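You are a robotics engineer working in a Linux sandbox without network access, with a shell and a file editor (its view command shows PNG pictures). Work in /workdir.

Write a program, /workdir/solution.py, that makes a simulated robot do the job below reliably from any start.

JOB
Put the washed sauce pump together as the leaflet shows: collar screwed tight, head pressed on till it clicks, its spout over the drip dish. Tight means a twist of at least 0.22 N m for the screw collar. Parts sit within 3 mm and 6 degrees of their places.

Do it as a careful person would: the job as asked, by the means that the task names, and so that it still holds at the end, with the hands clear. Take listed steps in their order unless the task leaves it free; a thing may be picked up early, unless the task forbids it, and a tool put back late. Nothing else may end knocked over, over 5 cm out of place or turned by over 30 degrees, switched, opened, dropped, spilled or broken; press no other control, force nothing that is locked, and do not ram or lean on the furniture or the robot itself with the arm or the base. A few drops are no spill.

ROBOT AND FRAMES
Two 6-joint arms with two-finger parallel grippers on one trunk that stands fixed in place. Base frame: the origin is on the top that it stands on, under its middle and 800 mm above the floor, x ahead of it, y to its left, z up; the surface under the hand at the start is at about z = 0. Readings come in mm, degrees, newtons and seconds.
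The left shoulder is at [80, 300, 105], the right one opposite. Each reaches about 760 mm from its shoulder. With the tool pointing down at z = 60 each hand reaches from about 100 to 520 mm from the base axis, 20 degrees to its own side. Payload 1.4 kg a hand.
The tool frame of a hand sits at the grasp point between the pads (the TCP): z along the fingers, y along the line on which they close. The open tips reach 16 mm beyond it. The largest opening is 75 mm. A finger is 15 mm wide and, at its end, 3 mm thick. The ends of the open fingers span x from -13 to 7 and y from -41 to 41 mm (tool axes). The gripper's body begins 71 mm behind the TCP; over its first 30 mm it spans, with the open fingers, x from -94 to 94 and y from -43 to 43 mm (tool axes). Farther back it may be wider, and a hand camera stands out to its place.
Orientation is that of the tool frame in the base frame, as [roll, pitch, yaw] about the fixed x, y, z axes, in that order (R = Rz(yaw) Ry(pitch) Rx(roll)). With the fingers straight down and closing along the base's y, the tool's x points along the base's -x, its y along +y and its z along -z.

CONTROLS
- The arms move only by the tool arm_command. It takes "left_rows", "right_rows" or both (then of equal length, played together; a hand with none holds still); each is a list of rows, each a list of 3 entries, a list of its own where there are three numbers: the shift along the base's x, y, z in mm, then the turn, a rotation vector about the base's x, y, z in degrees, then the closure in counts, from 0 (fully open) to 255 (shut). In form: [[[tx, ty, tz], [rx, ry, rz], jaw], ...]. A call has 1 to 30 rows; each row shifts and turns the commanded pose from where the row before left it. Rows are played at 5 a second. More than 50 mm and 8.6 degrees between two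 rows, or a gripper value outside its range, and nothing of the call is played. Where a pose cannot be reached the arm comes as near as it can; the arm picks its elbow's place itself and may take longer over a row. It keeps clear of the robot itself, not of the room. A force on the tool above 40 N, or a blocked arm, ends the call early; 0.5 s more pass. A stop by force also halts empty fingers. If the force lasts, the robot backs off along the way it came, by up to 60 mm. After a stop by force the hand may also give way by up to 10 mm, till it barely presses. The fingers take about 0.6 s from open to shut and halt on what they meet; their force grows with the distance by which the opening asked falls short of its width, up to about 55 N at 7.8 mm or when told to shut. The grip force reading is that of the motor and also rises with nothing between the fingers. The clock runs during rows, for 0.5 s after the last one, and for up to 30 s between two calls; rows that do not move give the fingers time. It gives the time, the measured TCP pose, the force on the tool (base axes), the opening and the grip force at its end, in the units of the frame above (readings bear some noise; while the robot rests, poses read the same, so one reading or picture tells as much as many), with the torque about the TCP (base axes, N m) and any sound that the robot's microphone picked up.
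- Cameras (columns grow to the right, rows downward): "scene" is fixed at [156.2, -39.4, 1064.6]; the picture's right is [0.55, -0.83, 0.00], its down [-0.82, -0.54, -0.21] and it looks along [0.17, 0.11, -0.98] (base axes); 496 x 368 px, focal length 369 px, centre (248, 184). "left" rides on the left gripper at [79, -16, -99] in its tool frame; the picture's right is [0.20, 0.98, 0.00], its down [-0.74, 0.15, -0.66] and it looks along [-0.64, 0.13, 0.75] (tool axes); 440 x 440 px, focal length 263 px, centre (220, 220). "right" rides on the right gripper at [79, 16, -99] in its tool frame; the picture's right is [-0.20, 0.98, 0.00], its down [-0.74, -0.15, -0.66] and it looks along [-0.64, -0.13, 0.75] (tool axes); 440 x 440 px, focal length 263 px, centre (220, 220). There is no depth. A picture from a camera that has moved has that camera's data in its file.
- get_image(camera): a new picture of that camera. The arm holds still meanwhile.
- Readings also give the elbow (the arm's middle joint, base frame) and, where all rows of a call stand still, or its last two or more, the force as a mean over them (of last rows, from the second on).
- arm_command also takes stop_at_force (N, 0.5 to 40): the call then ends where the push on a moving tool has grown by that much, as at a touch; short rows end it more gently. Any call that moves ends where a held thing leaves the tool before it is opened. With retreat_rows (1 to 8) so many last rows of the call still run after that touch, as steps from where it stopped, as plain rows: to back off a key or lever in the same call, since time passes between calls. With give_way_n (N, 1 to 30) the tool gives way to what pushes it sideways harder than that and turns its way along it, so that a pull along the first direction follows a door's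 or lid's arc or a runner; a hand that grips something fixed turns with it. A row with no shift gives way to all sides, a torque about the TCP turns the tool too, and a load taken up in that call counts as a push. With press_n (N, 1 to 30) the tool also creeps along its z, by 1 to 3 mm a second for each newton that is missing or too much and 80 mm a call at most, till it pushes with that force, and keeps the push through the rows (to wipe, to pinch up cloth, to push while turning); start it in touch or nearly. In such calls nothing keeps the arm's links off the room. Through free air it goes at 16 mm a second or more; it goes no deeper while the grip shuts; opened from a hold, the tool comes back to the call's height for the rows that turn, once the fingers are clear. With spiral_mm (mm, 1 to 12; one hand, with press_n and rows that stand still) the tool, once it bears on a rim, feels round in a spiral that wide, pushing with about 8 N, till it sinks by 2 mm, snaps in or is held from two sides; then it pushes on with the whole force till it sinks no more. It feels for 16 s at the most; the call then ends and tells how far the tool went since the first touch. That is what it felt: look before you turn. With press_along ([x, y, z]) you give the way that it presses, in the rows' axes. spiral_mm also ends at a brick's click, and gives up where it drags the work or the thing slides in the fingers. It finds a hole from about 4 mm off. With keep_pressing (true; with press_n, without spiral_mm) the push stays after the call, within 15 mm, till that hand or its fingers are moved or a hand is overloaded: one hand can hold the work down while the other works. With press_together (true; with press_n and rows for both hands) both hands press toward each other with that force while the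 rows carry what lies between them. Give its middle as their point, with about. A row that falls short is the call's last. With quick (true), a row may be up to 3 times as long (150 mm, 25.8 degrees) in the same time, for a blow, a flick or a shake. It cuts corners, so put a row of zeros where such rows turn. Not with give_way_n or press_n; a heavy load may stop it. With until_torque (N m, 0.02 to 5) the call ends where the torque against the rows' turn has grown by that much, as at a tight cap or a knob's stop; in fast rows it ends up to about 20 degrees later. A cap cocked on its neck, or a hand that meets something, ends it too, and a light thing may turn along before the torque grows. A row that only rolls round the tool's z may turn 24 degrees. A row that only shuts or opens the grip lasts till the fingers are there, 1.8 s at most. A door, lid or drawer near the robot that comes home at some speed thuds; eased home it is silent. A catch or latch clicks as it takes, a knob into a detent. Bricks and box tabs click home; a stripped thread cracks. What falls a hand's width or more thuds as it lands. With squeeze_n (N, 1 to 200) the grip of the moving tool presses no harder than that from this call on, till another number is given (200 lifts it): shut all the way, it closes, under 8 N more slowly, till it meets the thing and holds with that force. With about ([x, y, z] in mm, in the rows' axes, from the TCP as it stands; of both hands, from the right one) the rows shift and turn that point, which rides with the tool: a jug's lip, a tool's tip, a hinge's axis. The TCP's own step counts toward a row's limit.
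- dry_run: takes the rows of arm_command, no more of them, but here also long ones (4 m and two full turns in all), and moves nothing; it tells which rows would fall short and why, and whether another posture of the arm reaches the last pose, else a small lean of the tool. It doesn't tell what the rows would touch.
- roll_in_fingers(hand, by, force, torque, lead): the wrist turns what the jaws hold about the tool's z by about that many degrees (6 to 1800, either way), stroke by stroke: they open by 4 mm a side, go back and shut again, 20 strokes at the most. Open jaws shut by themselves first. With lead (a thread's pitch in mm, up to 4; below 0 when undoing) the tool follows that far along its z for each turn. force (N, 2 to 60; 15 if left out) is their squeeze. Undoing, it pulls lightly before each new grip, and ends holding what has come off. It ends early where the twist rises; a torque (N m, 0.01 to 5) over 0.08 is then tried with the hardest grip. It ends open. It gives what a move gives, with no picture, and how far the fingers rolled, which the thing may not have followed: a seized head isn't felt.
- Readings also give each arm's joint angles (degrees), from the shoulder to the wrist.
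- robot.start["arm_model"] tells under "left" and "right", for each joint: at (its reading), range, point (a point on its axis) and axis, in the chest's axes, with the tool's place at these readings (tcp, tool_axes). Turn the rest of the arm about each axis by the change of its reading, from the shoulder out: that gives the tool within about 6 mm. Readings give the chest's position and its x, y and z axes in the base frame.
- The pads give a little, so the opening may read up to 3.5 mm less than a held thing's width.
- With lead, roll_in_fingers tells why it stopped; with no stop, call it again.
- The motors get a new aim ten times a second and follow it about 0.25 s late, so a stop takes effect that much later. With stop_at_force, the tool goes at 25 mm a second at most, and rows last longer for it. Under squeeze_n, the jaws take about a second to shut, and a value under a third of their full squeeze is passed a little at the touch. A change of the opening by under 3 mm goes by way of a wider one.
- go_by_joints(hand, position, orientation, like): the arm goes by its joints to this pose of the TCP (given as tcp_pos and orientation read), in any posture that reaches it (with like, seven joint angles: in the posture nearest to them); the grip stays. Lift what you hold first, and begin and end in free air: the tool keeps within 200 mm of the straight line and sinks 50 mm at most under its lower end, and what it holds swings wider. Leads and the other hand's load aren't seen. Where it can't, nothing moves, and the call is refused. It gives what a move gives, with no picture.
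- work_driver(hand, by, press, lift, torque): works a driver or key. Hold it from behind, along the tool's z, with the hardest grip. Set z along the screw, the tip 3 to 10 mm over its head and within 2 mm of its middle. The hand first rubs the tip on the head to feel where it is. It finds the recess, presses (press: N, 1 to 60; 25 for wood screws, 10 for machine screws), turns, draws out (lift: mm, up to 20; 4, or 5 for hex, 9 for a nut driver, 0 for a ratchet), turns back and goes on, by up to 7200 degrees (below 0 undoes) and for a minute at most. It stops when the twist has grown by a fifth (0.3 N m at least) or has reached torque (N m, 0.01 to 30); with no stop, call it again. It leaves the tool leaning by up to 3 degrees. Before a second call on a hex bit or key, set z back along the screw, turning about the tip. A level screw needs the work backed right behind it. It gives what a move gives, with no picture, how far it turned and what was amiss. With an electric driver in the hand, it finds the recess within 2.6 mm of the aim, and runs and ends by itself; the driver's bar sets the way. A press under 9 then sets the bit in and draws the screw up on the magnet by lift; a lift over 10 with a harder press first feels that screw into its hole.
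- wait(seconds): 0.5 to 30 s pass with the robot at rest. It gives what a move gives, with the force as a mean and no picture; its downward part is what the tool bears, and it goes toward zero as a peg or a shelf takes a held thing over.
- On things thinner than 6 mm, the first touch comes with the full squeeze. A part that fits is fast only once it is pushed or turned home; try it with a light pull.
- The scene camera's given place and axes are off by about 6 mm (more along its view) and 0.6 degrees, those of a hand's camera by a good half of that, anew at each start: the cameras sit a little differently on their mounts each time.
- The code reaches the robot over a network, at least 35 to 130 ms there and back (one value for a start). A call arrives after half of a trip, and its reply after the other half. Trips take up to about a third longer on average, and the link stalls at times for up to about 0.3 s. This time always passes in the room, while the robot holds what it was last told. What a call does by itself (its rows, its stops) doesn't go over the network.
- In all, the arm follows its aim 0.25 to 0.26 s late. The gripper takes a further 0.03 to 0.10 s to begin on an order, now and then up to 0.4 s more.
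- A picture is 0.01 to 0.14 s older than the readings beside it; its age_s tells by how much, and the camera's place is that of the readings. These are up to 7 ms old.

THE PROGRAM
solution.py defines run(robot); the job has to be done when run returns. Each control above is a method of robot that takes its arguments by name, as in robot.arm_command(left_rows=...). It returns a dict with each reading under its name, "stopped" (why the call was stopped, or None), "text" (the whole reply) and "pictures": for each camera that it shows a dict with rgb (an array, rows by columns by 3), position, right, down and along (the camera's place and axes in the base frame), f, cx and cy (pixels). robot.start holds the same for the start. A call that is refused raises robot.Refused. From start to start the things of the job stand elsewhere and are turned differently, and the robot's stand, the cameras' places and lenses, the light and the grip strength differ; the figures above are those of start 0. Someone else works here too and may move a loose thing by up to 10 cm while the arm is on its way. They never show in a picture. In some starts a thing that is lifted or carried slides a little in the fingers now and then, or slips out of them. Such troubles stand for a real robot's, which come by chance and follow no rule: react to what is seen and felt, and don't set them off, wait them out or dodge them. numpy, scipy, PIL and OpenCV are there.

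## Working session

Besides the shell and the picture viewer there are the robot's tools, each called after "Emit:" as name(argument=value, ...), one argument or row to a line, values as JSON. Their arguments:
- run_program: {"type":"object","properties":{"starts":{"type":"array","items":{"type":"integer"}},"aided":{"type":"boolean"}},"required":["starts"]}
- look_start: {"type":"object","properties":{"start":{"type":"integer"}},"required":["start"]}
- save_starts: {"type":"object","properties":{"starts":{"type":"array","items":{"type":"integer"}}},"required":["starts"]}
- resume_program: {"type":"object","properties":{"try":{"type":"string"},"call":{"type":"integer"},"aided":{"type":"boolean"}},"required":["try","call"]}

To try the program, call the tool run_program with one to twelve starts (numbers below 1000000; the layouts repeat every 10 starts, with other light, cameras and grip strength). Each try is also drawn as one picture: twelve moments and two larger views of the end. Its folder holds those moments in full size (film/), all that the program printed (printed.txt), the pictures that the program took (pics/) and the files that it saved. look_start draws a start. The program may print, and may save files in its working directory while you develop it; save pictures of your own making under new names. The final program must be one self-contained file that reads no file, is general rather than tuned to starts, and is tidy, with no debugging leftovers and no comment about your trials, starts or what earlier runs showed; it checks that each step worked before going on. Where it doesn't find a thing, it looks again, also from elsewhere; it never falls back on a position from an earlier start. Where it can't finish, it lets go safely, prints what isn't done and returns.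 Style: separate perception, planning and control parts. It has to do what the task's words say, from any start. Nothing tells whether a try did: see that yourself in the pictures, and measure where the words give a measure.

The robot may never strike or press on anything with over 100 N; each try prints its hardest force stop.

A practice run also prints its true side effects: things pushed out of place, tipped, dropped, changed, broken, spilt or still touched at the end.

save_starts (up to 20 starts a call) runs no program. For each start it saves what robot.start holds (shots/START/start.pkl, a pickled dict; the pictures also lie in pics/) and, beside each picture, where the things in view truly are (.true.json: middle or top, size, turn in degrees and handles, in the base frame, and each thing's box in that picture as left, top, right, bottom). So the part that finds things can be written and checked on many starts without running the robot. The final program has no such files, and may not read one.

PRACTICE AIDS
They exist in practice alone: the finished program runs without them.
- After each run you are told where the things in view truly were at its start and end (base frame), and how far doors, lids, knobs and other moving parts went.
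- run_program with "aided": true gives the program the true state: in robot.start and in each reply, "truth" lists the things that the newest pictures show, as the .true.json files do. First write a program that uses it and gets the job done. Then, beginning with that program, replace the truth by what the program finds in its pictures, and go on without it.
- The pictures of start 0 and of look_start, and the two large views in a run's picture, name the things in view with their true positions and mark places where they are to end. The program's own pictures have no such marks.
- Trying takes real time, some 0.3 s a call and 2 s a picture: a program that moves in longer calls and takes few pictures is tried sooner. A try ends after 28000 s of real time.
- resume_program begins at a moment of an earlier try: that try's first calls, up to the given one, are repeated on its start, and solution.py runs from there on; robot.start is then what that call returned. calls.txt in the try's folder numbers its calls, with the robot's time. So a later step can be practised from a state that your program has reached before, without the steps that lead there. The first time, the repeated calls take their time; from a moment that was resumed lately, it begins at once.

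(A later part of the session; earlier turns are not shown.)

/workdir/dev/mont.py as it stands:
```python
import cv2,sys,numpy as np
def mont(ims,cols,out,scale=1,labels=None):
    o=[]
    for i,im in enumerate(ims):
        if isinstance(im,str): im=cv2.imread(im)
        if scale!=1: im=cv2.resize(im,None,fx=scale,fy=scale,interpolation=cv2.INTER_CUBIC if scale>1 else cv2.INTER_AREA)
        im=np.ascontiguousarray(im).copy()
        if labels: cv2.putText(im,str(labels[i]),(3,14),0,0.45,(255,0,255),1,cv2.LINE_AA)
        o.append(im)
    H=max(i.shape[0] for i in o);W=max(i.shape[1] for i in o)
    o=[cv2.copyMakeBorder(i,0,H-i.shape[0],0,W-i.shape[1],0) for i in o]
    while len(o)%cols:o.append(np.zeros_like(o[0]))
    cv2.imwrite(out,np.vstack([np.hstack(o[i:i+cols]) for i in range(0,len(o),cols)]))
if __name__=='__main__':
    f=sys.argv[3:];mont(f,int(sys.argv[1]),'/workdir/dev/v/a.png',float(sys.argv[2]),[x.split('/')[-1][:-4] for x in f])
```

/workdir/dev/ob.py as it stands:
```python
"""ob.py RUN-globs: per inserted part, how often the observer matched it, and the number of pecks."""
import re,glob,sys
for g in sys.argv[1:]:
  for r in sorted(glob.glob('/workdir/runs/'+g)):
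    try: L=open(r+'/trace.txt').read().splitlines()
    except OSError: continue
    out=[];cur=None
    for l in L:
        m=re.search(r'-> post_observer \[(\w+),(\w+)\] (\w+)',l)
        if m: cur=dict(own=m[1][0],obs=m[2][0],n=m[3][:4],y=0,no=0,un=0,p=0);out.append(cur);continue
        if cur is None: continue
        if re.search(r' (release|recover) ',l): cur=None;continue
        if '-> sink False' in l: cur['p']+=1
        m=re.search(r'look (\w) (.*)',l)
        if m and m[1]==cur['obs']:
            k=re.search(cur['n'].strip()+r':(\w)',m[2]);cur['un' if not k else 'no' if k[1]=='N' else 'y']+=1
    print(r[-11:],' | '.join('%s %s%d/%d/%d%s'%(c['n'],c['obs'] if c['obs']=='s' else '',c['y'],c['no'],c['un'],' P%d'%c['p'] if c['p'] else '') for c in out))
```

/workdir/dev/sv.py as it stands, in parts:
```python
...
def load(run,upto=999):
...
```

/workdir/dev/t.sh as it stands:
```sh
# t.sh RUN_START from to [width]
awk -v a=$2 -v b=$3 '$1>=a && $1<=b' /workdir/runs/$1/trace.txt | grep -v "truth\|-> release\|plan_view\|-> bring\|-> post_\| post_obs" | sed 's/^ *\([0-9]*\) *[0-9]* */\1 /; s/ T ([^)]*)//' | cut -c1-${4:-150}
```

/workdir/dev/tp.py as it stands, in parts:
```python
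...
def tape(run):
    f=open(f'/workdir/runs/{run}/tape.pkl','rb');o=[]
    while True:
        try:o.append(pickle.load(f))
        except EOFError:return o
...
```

Emit:
run_program(
  starts=[80,81,82,83,84,85,86,87,88,89],
  aided=true,
)

```text
start 80: the program ran to its end; ended at 714 s after 330 calls; force stops 0; side effects: none; picture: runs/027_start80/film.png
truly, at the start (base frame, mm): sauce pump stand middle [314.0, -145.0, 97.0], turned -97.0 degrees; pump lid middle [509.0, 227.0, 68.0], turned 60.0 degrees; pump barrel middle [524.0, -59.0, 63.0], turned -173.0 degrees; return spring middle [398.0, 302.0, 68.0], turned -128.0 degrees; piston middle [470.0, -85.0, 86.0], turned -155.0 degrees; drip dish middle [284.0, 197.0, 64.0], turned 83.0 degrees; screw collar middle [283.0, 19.0, 63.0], turned 178.0 degrees; pump head middle [370.0, 205.0, 80.0], turned 0.0 degrees; bun bottom middle [421.0, -317.0, 28.0]; dial middle [340.0, 400.0, 96.0], turned to 0.0 degrees (shut 0.0, open 355.0); bun bottom middle [318.0, -318.0, 28.0]; kitchen timer middle [340.0, 400.0, 65.0], turned -65.0 degrees; pump drying board middle [392.0, 140.0, 66.0], turned -90.0 degrees; tomato slice middle [445.0, -430.0, 22.0]; tongs middle [557.0, 389.0, 63.0], turned -2.0 degrees; tomato slice middle [310.0, -444.0, 22.0]
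truly, at the end (base frame, mm): sauce pump stand middle [314.0, -147.0, 97.0], turned -98.0 degrees; pump lid middle [345.0, -153.0, 152.0], turned 81.0 degrees; piston middle [345.0, -154.0, 179.0], turned 163.0 degrees; drip dish middle [262.0, -138.0, 65.0], turned 82.0 degrees; screw collar middle [345.0, -153.0, 165.0], turned -170.0 degrees; pump head middle [312.0, -151.0, 216.0], turned -97.0 degrees; tomato slice middle [310.0, -444.0, 22.0]; bun bottom middle [318.0, -318.0, 28.0]; dial middle [340.0, 400.0, 96.0], turned to 0.0 degrees (shut 0.0, open 355.0); bamboo board middle [376.0, -480.0, 10.0], turned -85.0 degrees; lettuce leaf middle [337.0, -546.0, 21.0], its own corners [[312.0, -495.0, 19.0], [286.0, -579.0, 21.0], [377.0, -574.0, 27.0], [376.0, -499.0, 23.0]], 100% lying open; lettuce leaf middle [338.0, -551.0, 25.0], its own corners [[297.0, -515.0, 23.0], [289.0, -568.0, 23.0], [372.0, -599.0, 38.0], [371.0, -513.0, 26.0]], 100% lying open; bun bottom middle [421.0, -317.0, 28.0]; tomato slice middle [445.0, -430.0, 22.0]; kitchen timer middle [340.0, 400.0, 65.0], turned -65.0 degrees; bun top middle [341.0, -663.0, 31.0]
truly, parts that move: dial turns from 0 (shut) to 355 (open) degrees: 0 at the start, 0 to 0 on the way, 0 at the end

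start 81: the program ran to its end; ended at 814 s after 371 calls; force stops 0; side effects: none; picture: runs/027_start81/film.png
truly, at the start (base frame, mm): sauce pump stand middle [233.0, -108.0, 96.0], turned 24.0 degrees; pump lid middle [403.0, 266.0, 69.0], turned 68.0 degrees; pump barrel middle [366.0, -30.0, 92.0], turned -47.0 degrees; return spring middle [255.0, 365.0, 68.0], turned 106.0 degrees; piston middle [427.0, 24.0, 86.0], turned -86.0 degrees; drip dish middle [202.0, 252.0, 64.0], turned -89.0 degrees; screw collar middle [179.0, 85.0, 64.0], turned 17.0 degrees; pump head middle [270.0, 257.0, 80.0], turned 1.0 degrees; bun bottom middle [321.0, -267.0, 28.0]; tomato slice middle [345.0, -380.0, 22.0]; pump drying board middle [293.0, 193.0, 66.0], turned -89.0 degrees; tongs middle [457.0, 439.0, 63.0], turned -2.0 degrees; bun bottom middle [218.0, -268.0, 28.0]; part-fried beef patty middle [597.0, -278.0, 68.0]; bamboo board middle [276.0, -430.0, 10.0], turned -85.0 degrees; drip tray middle [526.0, -451.0, 23.0], slid to 0.0 (shut 0.0, open 85.0)
truly, at the end (base frame, mm): sauce pump stand middle [233.0, -108.0, 96.0], turned 24.0 degrees; pump lid middle [220.0, -82.0, 153.0], turned 23.0 degrees; piston middle [220.0, -85.0, 180.0], turned -63.0 degrees; drip dish middle [255.0, -154.0, 63.0], turned 24.0 degrees; screw collar middle [220.0, -83.0, 165.0], turned 75.0 degrees; pump head middle [232.0, -118.0, 214.0], turned 21.0 degrees; tomato slice middle [210.0, -394.0, 22.0]; bamboo board middle [276.0, -430.0, 10.0], turned -85.0 degrees; tomato slice middle [345.0, -380.0, 22.0]; lettuce leaf middle [238.0, -501.0, 25.0], its own corners [[197.0, -465.0, 23.0], [189.0, -518.0, 23.0], [272.0, -549.0, 38.0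], [271.0, -463.0, 26.0]], 100% lying open; lettuce leaf middle [237.0, -496.0, 21.0], its own corners [[212.0, -445.0, 19.0], [186.0, -529.0, 21.0], [277.0, -524.0, 27.0], [276.0, -449.0, 23.0]], 100% lying open; bun bottom middle [218.0, -268.0, 28.0]; bun bottom middle [321.0, -267.0, 28.0]; dial middle [240.0, 450.0, 96.0], turned to 0.0 degrees (shut 0.0, open 355.0); bun top middle [241.0, -613.0, 31.0]; pump drying board middle [292.0, 194.0, 66.0], turned -90.0 degrees
truly, parts that move: drip tray slides from 0 (shut) to 85 (open) mm: 0 at the start, 0 to 0 on the way, 0 at the end; dial turns from 0 (shut) to 355 (open) degrees: 0 at the start, 0 to 0 on the way, 0 at the end

start 82: the program ran to its end; ended at 776 s after 360 calls; force stops 0; side effects: none; picture: runs/027_start82/film.png
truly, at the start (base frame, mm): sauce pump stand middle [340.0, -124.0, 98.0], turned -128.0 degrees; pump lid middle [410.0, 195.0, 69.0], turned -90.0 degrees; pump barrel middle [517.0, 109.0, 92.0], turned -21.0 degrees; return spring middle [321.0, 75.0, 74.0], turned -168.0 degrees; piston middle [460.0, 85.0, 92.0], turned -33.0 degrees; drip dish middle [244.0, 276.0, 63.0], turned 100.0 degrees; screw collar middle [228.0, 66.0, 64.0], turned 145.0 degrees; pump head middle [320.0, 205.0, 80.0], turned 0.0 degrees; bun bottom middle [371.0, -317.0, 28.0]; tongs middle [507.0, 389.0, 63.0], turned -2.0 degrees; dial middle [290.0, 400.0, 96.0], turned to 0.0 degrees (shut 0.0, open 355.0); kitchen timer middle [290.0, 400.0, 65.0], turned -65.0 degrees; bun bottom middle [268.0, -318.0, 28.0]; tomato slice middle [395.0, -430.0, 22.0]; pump drying board middle [342.0, 140.0, 66.0], turned -90.0 degrees; tomato slice middle [260.0, -444.0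, 22.0]
truly, at the end (base frame, mm): sauce pump stand middle [340.0, -125.0, 98.0], turned -128.0 degrees; pump lid middle [365.0, -148.0, 153.0], turned -128.0 degrees; piston middle [365.0, -150.0, 180.0], turned -12.0 degrees; drip dish middle [300.0, -92.0, 68.0], turned 52.0 degrees; screw collar middle [365.0, -148.0, 165.0], turned 132.0 degrees; pump head middle [339.0, -131.0, 219.0], turned -129.0 degrees; bun bottom middle [268.0, -318.0, 28.0]; bun bottom middle [371.0, -317.0, 28.0]; bamboo board middle [326.0, -480.0, 10.0], turned -85.0 degrees; dial middle [290.0, 400.0, 96.0], turned to 0.0 degrees (shut 0.0, open 355.0); tomato slice middle [395.0, -430.0, 22.0]; lettuce leaf middle [287.0, -546.0, 21.0], its own corners [[262.0, -495.0, 19.0], [236.0, -579.0, 21.0], [327.0, -574.0, 27.0], [326.0, -499.0, 23.0]], 100% lying open; lettuce leaf middle [288.0, -551.0, 25.0], its own corners [[247.0, -515.0, 23.0], [239.0, -568.0, 23.0], [322.0, -599.0, 38.0], [321.0, -513.0, 26.0]], 100% lying open; kitchen timer middle [290.0, 400.0, 65.0], turned -65.0 degrees; bun top middle [291.0, -663.0, 31.0]; pump drying board middle [342.0, 140.0, 66.0], turned -90.0 degrees
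truly, parts that move: dial turns from 0 (shut) to 355 (open) degrees: 0 at the start, 0 to 0 on the way, 0 at the end; drip tray slides from 0 (shut) to 85 (open) mm: 0 at the start, 0 to 0 on the way, 0 at the end

start 83: the program ran to its end; ended at 1062 s after 464 calls; force stops 0; side effects: none; picture: runs/027_start83/film.png
truly, at the start (base frame, mm): sauce pump stand middle [355.0, -119.0, 98.0], turned -25.0 degrees; pump lid middle [456.0, 228.0, 68.0], turned -107.0 degrees; pump barrel middle [433.0, 106.0, 98.0], turned 75.0 degrees; valve ball middle [269.0, 38.0, 61.0], turned 54.0 degrees; return spring middle [269.0, 78.0, 74.0], turned 25.0 degrees; piston middle [494.0, -11.0, 86.0], turned -76.0 degrees; drip dish middle [269.0, 268.0, 64.0], turned 73.0 degrees; screw collar middle [365.0, 118.0, 64.0], turned -2.0 degrees; pump head middle [329.0, 222.0, 80.0], turned -6.0 degrees; bun bottom middle [371.0, -317.0, 28.0]; tongs middle [507.0, 389.0, 63.0], turned -2.0 degrees; dial middle [290.0, 400.0, 96.0], turned to 0.0 degrees (shut 0.0, open 355.0); kitchen timer middle [290.0, 400.0, 65.0], turned -65.0 degrees; bun bottom middle [268.0, -318.0, 28.0]; pump drying board middle [344.0, 155.0, 66.0], turned -96.0 degrees; tomato slice middle [395.0, -430.0, 22.0]
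truly, at the end (base frame, mm): sauce pump stand middle [355.0, -119.0, 98.0], turned -25.0 degrees; pump lid middle [368.0, -91.0, 154.0], turned 155.0 degrees; piston middle [368.0, -91.0, 180.0], turned -122.0 degrees; drip dish middle [334.0, -165.0, 66.0], turned -25.0 degrees; screw collar middle [368.0, -91.0, 166.0], turned 22.0 degrees; pump head middle [355.0, -122.0, 219.0], turned -23.0 degrees; tomato slice middle [260.0, -444.0, 22.0]; bun bottom middle [268.0, -318.0, 28.0]; bun bottom middle [371.0, -317.0, 28.0]; bamboo board middle [326.0, -480.0, 10.0], turned -85.0 degrees; tomato slice middle [395.0, -430.0, 22.0]; lettuce leaf middle [287.0, -546.0, 21.0], its own corners [[262.0, -495.0, 19.0], [236.0, -579.0, 21.0], [327.0, -574.0, 27.0], [326.0, -499.0, 23.0]], 100% lying open; dial middle [290.0, 400.0, 96.0], turned to 0.0 degrees (shut 0.0, open 355.0); lettuce leaf middle [288.0, -551.0, 25.0], its own corners [[247.0, -515.0, 23.0], [239.0, -568.0, 23.0], [322.0, -599.0, 38.0], [321.0, -513.0, 26.0]], 100% lying open; kitchen timer middle [290.0, 400.0, 65.0], turned -65.0 degrees; bun top middle [291.0, -663.0, 31.0]
truly, parts that move: dial turns from 0 (shut) to 355 (open) degrees: 0 at the start, 0 to 0 on the way, 0 at the end; drip tray slides from 0 (shut) to 85 (open) mm: 0 at the start, 0 to 0 on the way, 0 at the end

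start 84: the program ran to its end; ended at 776 s after 378 calls; force stops 0; side effects: none; picture: runs/027_start84/film.png
truly, at the start (base frame, mm): sauce pump stand middle [313.0, -106.0, 98.0], turned 174.0 degrees; pump lid middle [453.0, 203.0, 69.0], turned -92.0 degrees; pump barrel middle [551.0, -20.0, 92.0], turned -71.0 degrees; valve ball middle [378.0, 217.0, 61.0], turned -59.0 degrees; return spring middle [337.0, 128.0, 74.0], turned 172.0 degrees; piston middle [572.0, 33.0, 86.0], turned 144.0 degrees; drip dish middle [266.0, 186.0, 64.0], turned -99.0 degrees; screw collar middle [282.0, 55.0, 64.0], turned 126.0 degrees; pump head middle [312.0, 297.0, 62.0], turned -78.0 degrees; bun bottom middle [421.0, -317.0, 28.0]; dial middle [340.0, 400.0, 96.0], turned to 0.0 degrees (shut 0.0, open 355.0); bun bottom middle [318.0, -318.0, 28.0]; kitchen timer middle [340.0, 400.0, 65.0], turned -65.0 degrees; pump drying board middle [383.0, 150.0, 66.0], turned -92.0 degrees; tomato slice middle [445.0, -430.0, 22.0]; tongs middle [557.0, 389.0, 63.0], turned -2.0 degrees
truly, at the end (base frame, mm): sauce pump stand middle [313.0, -106.0, 98.0], turned 174.0 degrees; pump lid middle [311.0, -139.0, 153.0], turned 174.0 degrees; piston middle [312.0, -140.0, 180.0], turned 82.0 degrees; drip dish middle [317.0, -55.0, 67.0], turned 174.0 degrees; screw collar middle [312.0, -139.0, 166.0], turned 84.0 degrees; pump head middle [319.0, -108.0, 217.0], turned 169.0 degrees; tomato slice middle [310.0, -444.0, 22.0]; bun bottom middle [318.0, -318.0, 28.0]; bamboo board middle [376.0, -480.0, 10.0], turned -85.0 degrees; lettuce leaf middle [337.0, -546.0, 21.0], its own corners [[312.0, -495.0, 19.0], [286.0, -579.0, 21.0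], [377.0, -574.0, 27.0], [376.0, -499.0, 23.0]], 100% lying open; lettuce leaf middle [338.0, -551.0, 25.0], its own corners [[297.0, -515.0, 23.0], [289.0, -568.0, 23.0], [372.0, -599.0, 38.0], [371.0, -513.0, 26.0]], 100% lying open; dial middle [340.0, 400.0, 96.0], turned to 0.0 degrees (shut 0.0, open 355.0); bun bottom middle [421.0, -317.0, 28.0]; tomato slice middle [445.0, -430.0, 22.0]; kitchen timer middle [340.0, 400.0, 65.0], turned -65.0 degrees; bun top middle [341.0, -663.0, 31.0]
truly, parts that move: dial turns from 0 (shut) to 355 (open) degrees: 0 at the start, 0 to 0 on the way, 0 at the end

start 85: the program ran to its end; ended at 754 s after 353 calls; force stops 0; side effects: none; picture: runs/027_start85/film.png
truly, at the start (base frame, mm): sauce pump stand middle [325.0, -211.0, 96.0], turned -27.0 degrees; pump lid middle [410.0, 145.0, 69.0], turned -90.0 degrees; pump barrel middle [496.0, -133.0, 92.0], turned -111.0 degrees; valve ball middle [263.0, -67.0, 55.0], turned 144.0 degrees; return spring middle [354.0, 255.0, 68.0], turned 176.0 degrees; piston middle [509.0, -68.0, 86.0], turned 45.0 degrees; drip dish middle [271.0, 264.0, 58.0], turned 4.0 degrees; screw collar middle [232.0, 60.0, 64.0], turned -91.0 degrees; pump head middle [283.0, 149.0, 68.0], turned 100.0 degrees; bun bottom middle [371.0, -367.0, 28.0]; dial middle [290.0, 350.0, 96.0], turned to 0.0 degrees (shut 0.0, open 355.0); tongs middle [507.0, 339.0, 63.0], turned -2.0 degrees; kitchen timer middle [290.0, 350.0, 65.0], turned -65.0 degrees; bun bottom middle [268.0, -368.0, 28.0]; tomato slice middle [395.0, -480.0, 22.0]; pump drying board middle [342.0, 90.0, 66.0], turned -90.0 degrees
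truly, at the end (base frame, mm): sauce pump stand middle [325.0, -211.0, 96.0], turned -27.0 degrees; pump lid middle [340.0, -187.0, 153.0], turned 152.0 degrees; piston middle [339.0, -190.0, 180.0], turned 68.0 degrees; drip dish middle [303.0, -255.0, 62.0], turned -27.0 degrees; screw collar middle [340.0, -188.0, 166.0], turned -101.0 degrees; pump head middle [325.0, -223.0, 215.0], turned -26.0 degrees; bun bottom middle [268.0, -368.0, 28.0]; tomato slice middle [260.0, -494.0, 22.0]; bun bottom middle [371.0, -367.0, 28.0]; dial middle [290.0, 350.0, 96.0], turned to 0.0 degrees (shut 0.0, open 355.0); tomato slice middle [395.0, -480.0, 22.0]; bamboo board middle [326.0, -530.0, 10.0], turned -85.0 degrees; kitchen timer middle [290.0, 350.0, 65.0], turned -65.0 degrees; lettuce leaf middle [287.0, -596.0, 21.0], its own corners [[262.0, -545.0, 19.0], [236.0, -629.0, 21.0], [327.0, -624.0, 27.0], [326.0, -549.0, 23.0]], 100% lying open; lettuce leaf middle [288.0, -601.0, 25.0], its own corners [[247.0, -565.0, 23.0], [239.0, -618.0, 23.0], [322.0, -649.0, 38.0], [321.0, -563.0, 26.0]], 100% lying open; tongs middle [507.0, 339.0, 63.0], turned -2.0 degrees
truly, parts that move: dial turns from 0 (shut) to 355 (open) degrees: 0 at the start, 0 to 0 on the way, 0 at the end; drip tray slides from 0 (shut) to 85 (open) mm: 0 at the start, 0 to 0 on the way, 0 at the end

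start 86: the program ran to its end; ended at 780 s after 366 calls; force stops 0; side effects: none; picture: runs/027_start86/film.png
truly, at the start (base frame, mm): sauce pump stand middle [252.0, -130.0, 98.0], turned -90.0 degrees; pump lid middle [360.0, 145.0, 69.0], turned -90.0 degrees; pump barrel middle [437.0, -91.0, 92.0], turned 108.0 degrees; return spring middle [184.0, 97.0, 74.0], turned -106.0 degrees; piston middle [475.0, 17.0, 86.0], turned 68.0 degrees; drip dish middle [199.0, 231.0, 62.0], turned -12.0 degrees; screw collar middle [204.0, 15.0, 64.0], turned -90.0 degrees; pump head middle [270.0, 155.0, 80.0], turned 0.0 degrees; tongs middle [457.0, 339.0, 63.0], turned -2.0 degrees; bun bottom middle [321.0, -367.0, 28.0]; dial middle [240.0, 350.0, 96.0], turned to 0.0 degrees (shut 0.0, open 355.0); bun bottom middle [218.0, -368.0, 28.0]; tomato slice middle [345.0, -480.0, 22.0]; part-fried beef patty middle [597.0, -378.0, 68.0]; pump drying board middle [292.0, 90.0, 66.0], turned -90.0 degrees; bamboo board middle [276.0, -530.0, 10.0], turned -85.0 degrees
truly, at the end (base frame, mm): sauce pump stand middle [252.0, -130.0, 98.0], turned -90.0 degrees; pump lid middle [284.0, -131.0, 154.0], turned -90.0 degrees; piston middle [284.0, -130.0, 180.0], turned 57.0 degrees; drip dish middle [199.0, -130.0, 66.0], turned 91.0 degrees; screw collar middle [284.0, -131.0, 166.0], turned -95.0 degrees; pump head middle [251.0, -130.0, 218.0], turned -90.0 degrees; bun bottom middle [218.0, -368.0, 28.0]; bun bottom middle [321.0, -367.0, 28.0]; tomato slice middle [210.0, -494.0, 22.0]; tomato slice middle [345.0, -480.0, 22.0]; dial middle [240.0, 350.0, 96.0], turned to 0.0 degrees (shut 0.0, open 355.0); bamboo board middle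 [276.0, -530.0, 10.0], turned -85.0 degrees; kitchen timer middle [240.0, 350.0, 65.0], turned -65.0 degrees; lettuce leaf middle [237.0, -596.0, 21.0], its own corners [[212.0, -545.0, 19.0], [186.0, -629.0, 21.0], [277.0, -624.0, 27.0], [276.0, -549.0, 23.0]], 100% lying open; lettuce leaf middle [238.0, -601.0, 25.0], its own corners [[197.0, -565.0, 23.0], [189.0, -618.0, 23.0], [272.0, -649.0, 38.0], [271.0, -563.0, 26.0]], 100% lying open; tongs middle [457.0, 339.0, 63.0], turned -2.0 degrees
truly, parts that move: dial turns from 0 (shut) to 355 (open) degrees: 0 at the start, 0 to 0 on the way, 0 at the end; drip tray slides from 0 (shut) to 85 (open) mm: 0 at the start, 0 to 0 on the way, 0 at the end

start 87: the program ran to its end; ended at 736 s after 348 calls; force stops 0; side effects: none; picture: runs/027_start87/film.png
truly, at the start (base frame, mm): sauce pump stand middle [340.0, -168.0, 98.0], turned -142.0 degrees; pump lid middle [408.0, 141.0, 69.0], turned -90.0 degrees; pump barrel middle [461.0, -13.0, 98.0], turned 67.0 degrees; return spring middle [226.0, -19.0, 74.0], turned 152.0 degrees; piston middle [523.0, 143.0, 86.0], turned 1.0 degrees; drip dish middle [244.0, 232.0, 61.0], turned 8.0 degrees; screw collar middle [241.0, 106.0, 64.0], turned 162.0 degrees; pump head middle [318.0, 151.0, 80.0], turned 0.0 degrees; bun bottom middle [371.0, -367.0, 28.0]; dial middle [290.0, 350.0, 96.0], turned to 0.0 degrees (shut 0.0, open 355.0); tongs middle [507.0, 339.0, 63.0], turned -2.0 degrees; kitchen timer middle [290.0, 350.0, 65.0], turned -65.0 degrees; bun bottom middle [268.0, -368.0, 28.0]; tomato slice middle [395.0, -480.0, 22.0]; pump drying board middle [340.0, 86.0, 66.0], turned -90.0 degrees; bamboo board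 middle [326.0, -530.0, 10.0], turned -85.0 degrees
truly, at the end (base frame, mm): sauce pump stand middle [339.0, -169.0, 98.0], turned -142.0 degrees; pump lid middle [358.0, -197.0, 153.0], turned -142.0 degrees; piston middle [358.0, -199.0, 180.0], turned -50.0 degrees; drip dish middle [308.0, -128.0, 68.0], turned 38.0 degrees; screw collar middle [358.0, -197.0, 165.0], turned 159.0 degrees; pump head middle [337.0, -174.0, 219.0], turned -142.0 degrees; bun bottom middle [268.0, -368.0, 28.0]; tomato slice middle [260.0, -494.0, 22.0]; dial middle [290.0, 350.0, 96.0], turned to 0.0 degrees (shut 0.0, open 355.0); bun bottom middle [371.0, -367.0, 28.0]; tomato slice middle [395.0, -480.0, 22.0]; bamboo board middle [326.0, -530.0, 10.0], turned -85.0 degrees; lettuce leaf middle [287.0, -596.0, 21.0], its own corners [[262.0, -545.0, 19.0], [236.0, -629.0, 21.0], [327.0, -624.0, 27.0], [326.0, -549.0, 23.0]], 100% lying open; lettuce leaf middle [288.0, -601.0, 25.0], its own corners [[247.0, -565.0, 23.0], [239.0, -618.0, 23.0], [322.0, -649.0, 38.0], [321.0, -563.0, 26.0]], 100% lying open; tongs middle [507.0, 339.0, 63.0], turned -2.0 degrees; pump drying board middle [340.0, 86.0, 66.0], turned -90.0 degrees
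truly, parts that move: dial turns from 0 (shut) to 355 (open) degrees: 0 at the start, 0 to 0 on the way, 0 at the end; drip tray slides from 0 (shut) to 85 (open) mm: 0 at the start, 0 to 0 on the way, 0 at the end

start 88: the program ran to its end; ended at 844 s after 366 calls; force stops 0; side effects: none; picture: runs/027_start88/film.png
truly, at the start (base frame, mm): sauce pump stand middle [255.0, -137.0, 98.0], turned -88.0 degrees; pump lid middle [377.0, 163.0, 69.0], turned -151.0 degrees; pump barrel middle [438.0, -104.0, 92.0], turned 124.0 degrees; valve ball middle [194.0, -44.0, 55.0], turned -140.0 degrees; return spring middle [265.0, 278.0, 68.0], turned 178.0 degrees; piston middle [458.0, -32.0, 86.0], turned 66.0 degrees; drip dish middle [202.0, 150.0, 64.0], turned -90.0 degrees; screw collar middle [194.0, 254.0, 58.0], turned 56.0 degrees; pump head middle [270.0, 155.0, 80.0], turned 0.0 degrees; tongs middle [457.0, 339.0, 63.0], turned -2.0 degrees; bun bottom middle [321.0, -367.0, 28.0]; dial middle [240.0, 350.0, 96.0], turned to 0.0 degrees (shut 0.0, open 355.0); kitchen timer middle [240.0, 350.0, 65.0], turned -65.0 degrees; tomato slice middle [345.0, -480.0, 22.0]; bun bottom middle [218.0, -368.0, 28.0]; part-fried beef patty middle [597.0, -378.0, 68.0]
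truly, at the end (base frame, mm): sauce pump stand middle [255.0, -137.0, 98.0], turned -88.0 degrees; pump lid middle [287.0, -136.0, 154.0], turned 91.0 degrees; piston middle [285.0, -135.0, 181.0], turned 36.0 degrees; drip dish middle [203.0, -139.0, 66.0], turned -89.0 degrees; screw collar middle [287.0, -136.0, 166.0], turned -43.0 degrees; pump head middle [250.0, -135.0, 216.0], turned -89.0 degrees; bun bottom middle [218.0, -368.0, 28.0]; bun bottom middle [321.0, -367.0, 28.0]; dial middle [240.0, 350.0, 96.0], turned to 0.0 degrees (shut 0.0, open 355.0); tomato slice middle [210.0, -494.0, 22.0]; tomato slice middle [345.0, -480.0, 22.0]; bamboo board middle [276.0, -530.0, 10.0], turned -85.0 degrees; kitchen timer middle [240.0, 350.0, 65.0], turned -65.0 degrees; lettuce leaf middle [237.0, -596.0, 21.0], its own corners [[212.0, -545.0, 19.0], [186.0, -629.0, 21.0], [277.0, -624.0, 27.0], [276.0, -549.0, 23.0]], 100% lying open; lettuce leaf middle [238.0, -601.0, 25.0], its own corners [[197.0, -565.0, 23.0], [189.0, -618.0, 23.0], [272.0, -649.0, 38.0], [271.0, -563.0, 26.0]], 100% lying open; tongs middle [457.0, 339.0, 63.0], turned -2.0 degrees
truly, parts that move: dial turns from 0 (shut) to 355 (open) degrees: 0 at the start, 0 to 0 on the way, 0 at the end

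start 89: the program ran to its end; ended at 836 s after 384 calls; force stops 0; side effects: none; picture: runs/027_start89/film.png
truly, at the start (base frame, mm): sauce pump stand middle [232.0, -123.0, 98.0], turned -94.0 degrees; pump lid middle [360.0, 145.0, 69.0], turned -90.0 degrees; pump barrel middle [416.0, -14.0, 98.0], turned 42.0 degrees; return spring middle [256.0, 67.0, 74.0], turned 153.0 degrees; piston middle [342.0, 43.0, 92.0], turned 129.0 degrees; drip dish middle [205.0, 188.0, 64.0], turned -91.0 degrees; screw collar middle [171.0, 13.0, 64.0], turned -48.0 degrees; pump head middle [270.0, 155.0, 80.0], turned 0.0 degrees; tongs middle [457.0, 339.0, 63.0], turned -2.0 degrees; bun bottom middle [321.0, -367.0, 28.0]; dial middle [240.0, 350.0, 96.0], turned to 0.0 degrees (shut 0.0, open 355.0); kitchen timer middle [240.0, 350.0, 65.0], turned -65.0 degrees; bun bottom middle [218.0, -368.0, 28.0]; tomato slice middle [345.0, -480.0, 22.0]; part-fried beef patty middle [597.0, -378.0, 68.0]; pump drying board middle [292.0, 90.0, 66.0], turned -90.0 degrees
truly, at the end (base frame, mm): sauce pump stand middle [232.0, -123.0, 98.0], turned -94.0 degrees; pump lid middle [263.0, -125.0, 154.0], turned -95.0 degrees; piston middle [263.0, -126.0, 180.0], turned 152.0 degrees; drip dish middle [180.0, -119.0, 66.0], turned 87.0 degrees; screw collar middle [263.0, -125.0, 166.0], turned -39.0 degrees; pump head middle [230.0, -123.0, 219.0], turned -96.0 degrees; bun bottom middle [218.0, -368.0, 28.0]; bun bottom middle [321.0, -367.0, 28.0]; tomato slice middle [210.0, -494.0, 22.0]; dial middle [240.0, 350.0, 96.0], turned to 0.0 degrees (shut 0.0, open 355.0); tomato slice middle [345.0, -480.0, 22.0]; bamboo board middle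 [276.0, -530.0, 10.0], turned -85.0 degrees; kitchen timer middle [240.0, 350.0, 65.0], turned -65.0 degrees; lettuce leaf middle [237.0, -596.0, 21.0], its own corners [[212.0, -545.0, 19.0], [186.0, -629.0, 21.0], [277.0, -624.0, 27.0], [276.0, -549.0, 23.0]], 100% lying open; lettuce leaf middle [238.0, -601.0, 25.0], its own corners [[197.0, -565.0, 23.0], [189.0, -618.0, 23.0], [272.0, -649.0, 38.0], [271.0, -563.0, 26.0]], 100% lying open; tongs middle [457.0, 339.0, 63.0], turned -2.0 degrees
truly, parts that move: dial turns from 0 (shut) to 355 (open) degrees: 0 at the start, 0 to 0 on the way, 0 at the end; drip tray slides from 0 (shut) to 85 (open) mm: 0 at the start, 0 to 0 on the way, 0 at the end
```

```bash
cd /workdir/dev; cat > en2.py <<'E'
"""en2.py RUNGLOB: end state from the tape's last truth."""
import glob,pickle,sys,numpy as np
for r in sorted(glob.glob('/workdir/runs/'+sys.argv[1])):
    T={};f=open(r+'/tape.pkl','rb')
    while True:
        try:_,_,o=pickle.load(f)
        except EOFError:break
        for x in o.get('truth',[]):T[x['name']]=x
    st=T['sauce pump stand'];a=np.radians(st['yaw']);R=np.array([[np.cos(a),-np.sin(a),0],[np.sin(a),np.cos(a),0],[0,0,1]])
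    g=lambda n,b,o:'%s t%d'%(np.round((np.array(T[n]['centre'])-T[b]['centre'])@R-o).astype(int),T[n]['tilt'])
    print(r[-11:],'st t%d'%st['tilt'],'lid',g('pump lid','sauce pump stand',(0,32,56)),'pist',g('piston','pump lid',(0,0,26)),'col',g('screw collar','pump lid',(0,0,12)),'head',g('pump head','pump lid',(0,-33.5,65)),'turn',(T['pump head']['yaw']-st['yaw']+180)%360-180)
E
python3 en2.py '027*'; python3 ob.py '027*'; for s in 80 81 82 83 84 85 86 87 88 89; do echo $s $(cat ../runs/027_start$s/printed.txt) $(grep -h "!!" ../runs/027_start$s/trace.txt | sed 's/  */ /g' | cut -c1-70 | uniq | tr '\n' '|'); done
```

```text
027_start80 st t2 lid [ 2  0 -1] t2 pist [1 0 1] t2 col [0 0 1] t2 head [ 3  1 -1] t3 turn 1.0
027_start81 st t2 lid [-1 -3  1] t2 pist [-1 -3  1] t4 col [ 0 -1  0] t2 head [-4 -4 -4] t5 turn -3.0
027_start82 st t3 lid [ 3  2 -1] t3 pist [2 1 1] t3 col [0 0 0] t3 head [3 3 1] t4 turn -1.0
027_start83 st t0 lid [ 0 -1  0] t0 pist [0 0 0] t0 col [0 0 0] t0 head [1 0 0] t3 turn 2.0
027_start84 st t2 lid [-1  1 -1] t2 pist [-1  1  1] t2 col [-1  0  1] t2 head [-5  2 -1] t1 turn -5.0
027_start85 st t3 lid [ 2 -4  1] t3 pist [ 0 -3  1] t5 col [ 0 -1  1] t3 head [ 3 -5 -3] t6 turn 1.0
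027_start86 st t0 lid [1 0 0] t0 pist [-1  0  0] t0 col [0 0 0] t0 head [-1  0 -1] t2 turn 0.0
027_start87 st t2 lid [ 2  2 -1] t2 pist [1 2 1] t2 col [0 0 0] t2 head [2 2 1] t4 turn 0.0
027_start88 st t0 lid [0 0 0] t0 pist [-1 -2  1] t3 col [0 0 0] t0 head [-2 -3 -3] t3 turn -1.0
027_start89 st t0 lid [ 0 -1  0] t0 pist [1 0 0] t0 col [0 0 0] t0 head [0 0 0] t2 turn -2.0
027_start80 dish s0/0/3 | lid 3/0/0 | barr 1/0/2 | ball 0/0/3 | spri 0/2/1 | pist 1/1/1 | coll 3/0/0 | head 4/1/0
027_start81 dish 0/2/1 | lid 3/0/0 | barr 3/0/0 | ball 0/0/3 | spri 0/2/1 | pist 1/2/0 | coll 3/0/0 | head 4/1/0
027_start82 dish 0/3/0 | lid 3/0/0 | barr 2/1/0 | ball 0/0/3 | spri 0/2/1 | pist 2/0/1 | coll 3/0/0 P1 | head 3/0/0
027_start83 dish 3/0/0 | lid 3/0/0 | barr 0/3/0 P1 | ball 0/0/3 | spri 0/2/1 | pist 2/0/1 | coll 3/0/0 | head 4/1/0 P1
027_start84 dish 0/3/0 | lid 3/0/0 | barr 1/1/1 | ball 0/0/3 | spri 0/2/1 | pist 1/2/0 | coll 3/2/0 P2 | head 0/9/0 P2
027_start85 dish 1/2/0 | lid 2/3/0 P1 | barr 2/0/1 | ball 0/0/3 | spri 0/2/1 | pist 1/2/0 | coll 3/0/0 | head 1/2/0
027_start86 dish 1/2/0 | lid 3/0/0 | barr 2/1/0 | ball 0/0/3 | spri 1/1/1 | pist 3/1/1 P1 | coll 1/2/0 P1 | head 4/0/0
027_start87 dish 1/2/0 | lid 3/0/0 | barr 0/0/3 | ball 0/0/3 | spri 0/2/1 | pist 2/0/1 | coll 3/0/0 P1 | head 3/1/0
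027_start88 dish s0/0/3 | lid 3/0/0 | barr 0/3/0 | ball 0/0/3 | spri 0/3/0 | pist 1/2/0 | coll 3/0/0 | head 3/1/0
027_start89 dish 1/2/0 | lid 3/0/0 | barr 1/0/2 | ball s0/0/3 | spri 0/2/1 | pist 1/2/0 | coll s0/0/3 P1 | head 5/0/0
80 51 146 !! NoWay the right camera has no view of that|
81 216 471 !! Lost the piston is not where it was|
82
83 325 704 !! Stopped stopped in row 9 (right hand): the held thing left |363 810 !! NoWay the head cannot be put in place as it is held|403 911 !! Stopped stopped in row 11 (right hand): the held thing left|
84 370 758 !! Lost the head is not where it was|
85
86
87
88 51 147 !! NoWay the right camera has no view of that|299 668 !! Stopped stopped in row 10 (right hand): the held thing left|
89 48 126 !! Stopped stopped in row 11 (right hand): the held thing left|176 419 !! NoWay the right camera has no view of that|250 561 !! NoWay the right camera has no view of that|
```

```bash
cd /workdir/dev; grep -n " insert head" -A400 ../runs/027_start84/trace.txt | grep -v " \. " | grep -v "truth \(board\|dish\|ball\|spring\|barrel\|collar\)" | cut -d- -f2- | cut -c1-170 | head -90
```

```text
604:321  676  insert head
321  676   bring head stand (0.0 32.0 152.0)(0.0 0.0)0 13 0 1
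322  682   -> bring None head@(-0.5 -3.7 31.0)(-0.1 -0.0)0 
322  682   post_observer head@(-0.5 -3.7 31.0)(-0.1 -0.0)0 13 0
323  685   -> post_observer [left,right] head@(-0.4 -3.7 31.0)(-0.1 -0.0)0 
324  685   look l lid:0.88/42 head:0.58/106 pist:0.68/34 coll:0.92/76
325  685   look r boar:0.67/83 lid:0.89/45 head:NO pist:NO coll:0.81/96
325  685   enter head@(0.4 -2.6 31.0)(-0.0 -0.1)0 13 0 [left,right]
325  685    align head@(0.4 -2.6 31.0)(-0.0 -0.1)0 20.00 [left,right]
327  688     look l lid:0.78/49 head:0.67/106 pist:NO coll:0.84/85
328  688     look r boar:0.63/83 lid:0.89/45 head:NO pist:0.61/38 coll:0.79/95
330  694    -> align None head@(0.6 -0.4 22.0)(0.2 0.1)-0 
330  694    sink head@(0.6 -0.4 22.0)(0.2 0.1)-0 5 9
333  701    -> sink False head@(-2.1 2.5 11.4)(1.9 1.6)0 
335  704    look l lid:0.84/45 head:0.67/105 pist:NO coll:0.85/80
336  704    look r boar:0.61/83 lid:0.89/45 head:NO pist:NO coll:0.79/96
336  704    align head@(-1.2 -0.2 21.0)(0.4 0.1)-0 20.00 [left,right]
338  707     look l lid:0.75/48 head:0.67/105 pist:NO coll:0.89/82
339  707     look r boar:0.65/83 lid:0.89/45 head:NO pist:NO coll:0.79/95
341  713    -> align None head@(0.6 -0.4 21.8)(0.3 0.2)-0 
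341  713    sink head@(0.6 -0.4 21.8)(0.3 0.2)-0 5 9
344  719    -> sink False head@(-2.4 1.5 11.4)(1.7 1.4)0 
346  722    look l lid:0.79/48 head:0.63/107 pist:NO coll:0.86/81
347  722    look r boar:0.74/82 lid:0.89/45 head:NO pist:NO coll:0.79/95
347  722    align head@(1.1 -1.1 20.9)(0.2 0.1)-0 20.00 [left,right]
349  725     look l lid:0.81/48 head:0.63/107 pist:NO coll:0.91/80
350  725     look r boar:0.66/83 lid:0.89/45 head:NO pist:NO coll:0.76/95
352  731    -> align None head@(0.4 0.6 23.5)(0.5 0.2)0 
352  731    sink head@(0.4 0.6 23.5)(0.5 0.2)0 5 9
354  736    -> sink True head@(-3.0 2.0 8.6)(1.1 0.7)0 
354  736   -> enter None head@(-3.0 2.0 8.6)(1.1 0.7)0 
354  736   press_head head@(-3.0 2.0 8.6)(1.1 0.7)0 [left,right]
355  738    bear (-0.10 0.10 -5.00) => (-1.60 2.20 -5.20) (-0.07 -0.02 -0.00)
356  741    bear (-0.20 0.20 -10.00) => (0.20 -1.60 -6.60) (0.02 -0.02 -0.03)
357  744    bear (-0.29 0.28 -13.99) => (1.00 -1.70 -11.30) (0.01 0.05 0.02)
359  747    look l stan:NO lid:0.92/49 head:0.65/107 pist:NO coll:0.75/93
360  747    look r boar:0.63/83 lid:0.89/45 head:NO pist:NO coll:0.81/95
360  747   -> press_head None head@(-4.0 2.9 -0.5)(-0.0 0.2)0 
360  747   straighten head@(-4.0 2.9 -0.5)(-0.0 0.2)0 [left,right]
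362  750    look l lid:0.92/49 head:0.72/105 pist:NO coll:0.65/94
363  750    look r boar:0.63/83 lid:0.89/45 head:NO pist:NO coll:0.81/95
365  752    look l lid:0.92/49 head:0.71/105 pist:NO coll:0.59/94
366  752    look r boar:0.61/83 lid:0.89/45 head:NO pist:NO coll:0.80/95
366  752   -> straighten None head@(-0.7 1.5 1.7)(4.2 6.8)-0 
366  752   release head@(-0.7 1.5 1.7)(4.2 6.8)-0
368  758   -> release None head 
369  758   look l lid:0.94/48 head:NO pist:NO coll:0.66/94
370  758   look r boar:0.69/80 lid:0.89/46 head:NO pist:NO coll:0.77/95
370  758   !! Lost the head is not where it was
370  758  !! Lost the head is not where it was
370  758 recover .
375  771   UPSET head (1.5 -0.8 0.0) (-3.5 -3.7 -2.5)
375  771   look r boar:0.67/135 lid:0.86/36 head:0.75/119~(0.3 -0.1 0.1 5.7) coll:0.68/40
375  771  -> inspect True 
375  771 fit head
375  771   truth stand [313.0, -106.0, 98.0] 174.0 2 belief off (-5.1 -2.5 0.8) rel (306.9 -107.7 48.8)(1.0 1.1)174
375  771   truth lid [311.0, -139.0, 153.0] 174.0 2 belief off (-5.2 -3.0 0.8) rel (-0.4 32.6 91.0)(-0.4 0.1)179
375  771   truth piston [312.0, -140.0, 180.0] 82.0 2 belief off (-5.2 -2.3 0.9) rel (-0.2 -0.0 60.1)(-0.6 0.5)-0
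375  771   truth head [319.0, -108.0, 217.0] 169.0 1 belief off (-7.4 -2.4 1.5) rel (-0.5 33.4 153.7)(1.0 2.8)-3
375  771 aim_spout
375  771  fit head
375  771    truth stand [313.0, -106.0, 98.0] 174.0 2 belief off (-5.1 -2.5 0.8) rel (306.9 -107.7 48.8)(1.0 1.1)174
375  771    truth lid [311.0, -139.0, 153.0] 174.0 2 belief off (-5.2 -3.0 0.8) rel (-0.4 32.6 91.0)(-0.4 0.1)179
375  771    truth piston [312.0, -140.0, 180.0] 82.0 2 belief off (-5.2 -2.3 0.9) rel (-0.2 -0.0 60.1)(-0.6 0.5)-0
375  771    truth head [319.0, -108.0, 217.0] 169.0 1 belief off (-7.4 -2.4 1.5) rel (-0.5 33.4 153.7)(1.0 2.8)-3
377  773   look r boar:0.69/130 lid:0.88/33 head:0.72/119 coll:0.76/34
377  773  -> inspect True 
377  773 finish
378  776   truth stand [313.0, -106.0, 98.0] 174.0 2 belief off (-5.1 -2.6 0.9) rel (306.9 -107.8 48.9)(1.0 1.1)174
378  776   truth lid [311.0, -139.0, 153.0] 174.0 2 belief off (-5.3 -3.1 0.9) rel (-0.4 32.6 91.0)(-0.4 0.1)179
378  776   truth piston [312.0, -140.0, 180.0] 82.0 2 belief off (-5.3 -2.4 0.9) rel (-0.2 -0.0 60.1)(-0.6 0.5)-0
378  776   truth head [319.0, -108.0, 217.0] 169.0 1 belief off (-6.9 -2.5 1.5) rel (-1.0 33.4 153.6)(0.8 2.9)-3
378  776 END cpu 137.243802268 MB 295
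```

```bash
cd /workdir/dev; cat zo.py; sh t.sh 027_start84 312 321 170; python3 zo.py 027_start84 head 0,-20,10 70 400 3 324 325 359 360 375 377
```

```text
"""zo.py RUN thing x,y,z half scale cols n...: raw crops around a point of a thing with thin overlay."""
from rp import *
from mont import mont
run,name=sys.argv[1:3];pt=np.array(eval(sys.argv[3]),float);half=float(sys.argv[4]);size=int(sys.argv[5]);cols=int(sys.argv[6]);O=[];Lb=[];cache={}
for a in sys.argv[7:]:
    r,n=(a.split(':') if ':' in a else (run,a));n=int(n)
    if r not in cache: cache[r]={s.n:s for s in shots_of(r)}
    s=cache[r][n];B=belief_at(r,n);pic=s.picture();cam=B.pose(s.camera+' camera');loc=cam.local(B.pose(name)(pt));c=pic.project(loc);h=half*pic.f/loc[2];k=size/(2*h)
    M=np.array([[k,0,size/2-k*c[0]],[0,k,size/2-k*c[1]]]);im=cv2.warpAffine(s.data['rgb'][...,::-1],M,(size,size),flags=cv2.INTER_CUBIC)
    for t in B.things():
        ol=Outline(pic,cam,SHAPES[t],B.pose(t),B.blockers(s.camera,t))
        if len(ol):
            for p in ol.place(np.zeros(6))[0]: cv2.circle(im,tuple(int(round(v)) for v in M@np.r_[p,1]),1,(0,255,0) if B.seen.get(t) else (0,255,255),-1)
    O.append(im);Lb.append(r[-2:]+' %d %s'%(n,s.camera[0]))
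mont(O,cols,'/workdir/dev/v/a.png',1,Lb)
312 . l 15 at (322.1 265.2 119.9) lag (-0.5 0.7 5.1) (-0.6 -0.3 -0.5) F (0.2 0.0 1.4) gap 61.1 0.1   
313 look l head:NO
313 shows head True
314 . l 14 at (331.9 283.7 93.4) lag (-1.5 -0.5 2.8) (-0.3 -0.1 -0.6) F (-1.1 0.2 -1.2) gap 61.1 0.1   
315 look l head:NO
315 shows head True
316 . l 10 at (339.3 299.8 73.9) lag (-1.3 2.3 0.2) (0.1 0.3 0.0) F (1.5 0.8 0.1) gap 61.1 0.1   
317 . l 6 at (341.3 297.4 73.2) lag (-0.1 1.4 -1.0) (0.2 0.2 0.1) F (0.7 -0.9 -0.1) gap 61.1 0.0   
318 . l 6 at (340.7 298.2 74.3) lag (-0.3 2.1 -0.9) (0.2 0.2 0.1) F (-0.5 -0.4 -0.7) gap 61.1 0.0   
319 . l 5 at (340.9 298.1 74.7) lag (-0.1 2.0 -0.5) (0.2 0.2 0.3) F (-1.2 0.3 -0.1) gap 37.5 52.3   
319 lift head 45.00
320 . l 11 at (340.1 296.9 117.7) lag (-0.8 0.9 -2.5) (0.1 0.2 0.1) F (-2.7 2.1 -1.5) gap 37.5 52.6   
320 -> lift None head 
321 look l head:NO
321 UPSET head (-3.1 -0.6 6.0) (0.5 -8.0 -0.7)
321 insert head
321 bring head stand (0.0 32.0 152.0)(0.0 0.0)0 13 0 1
```

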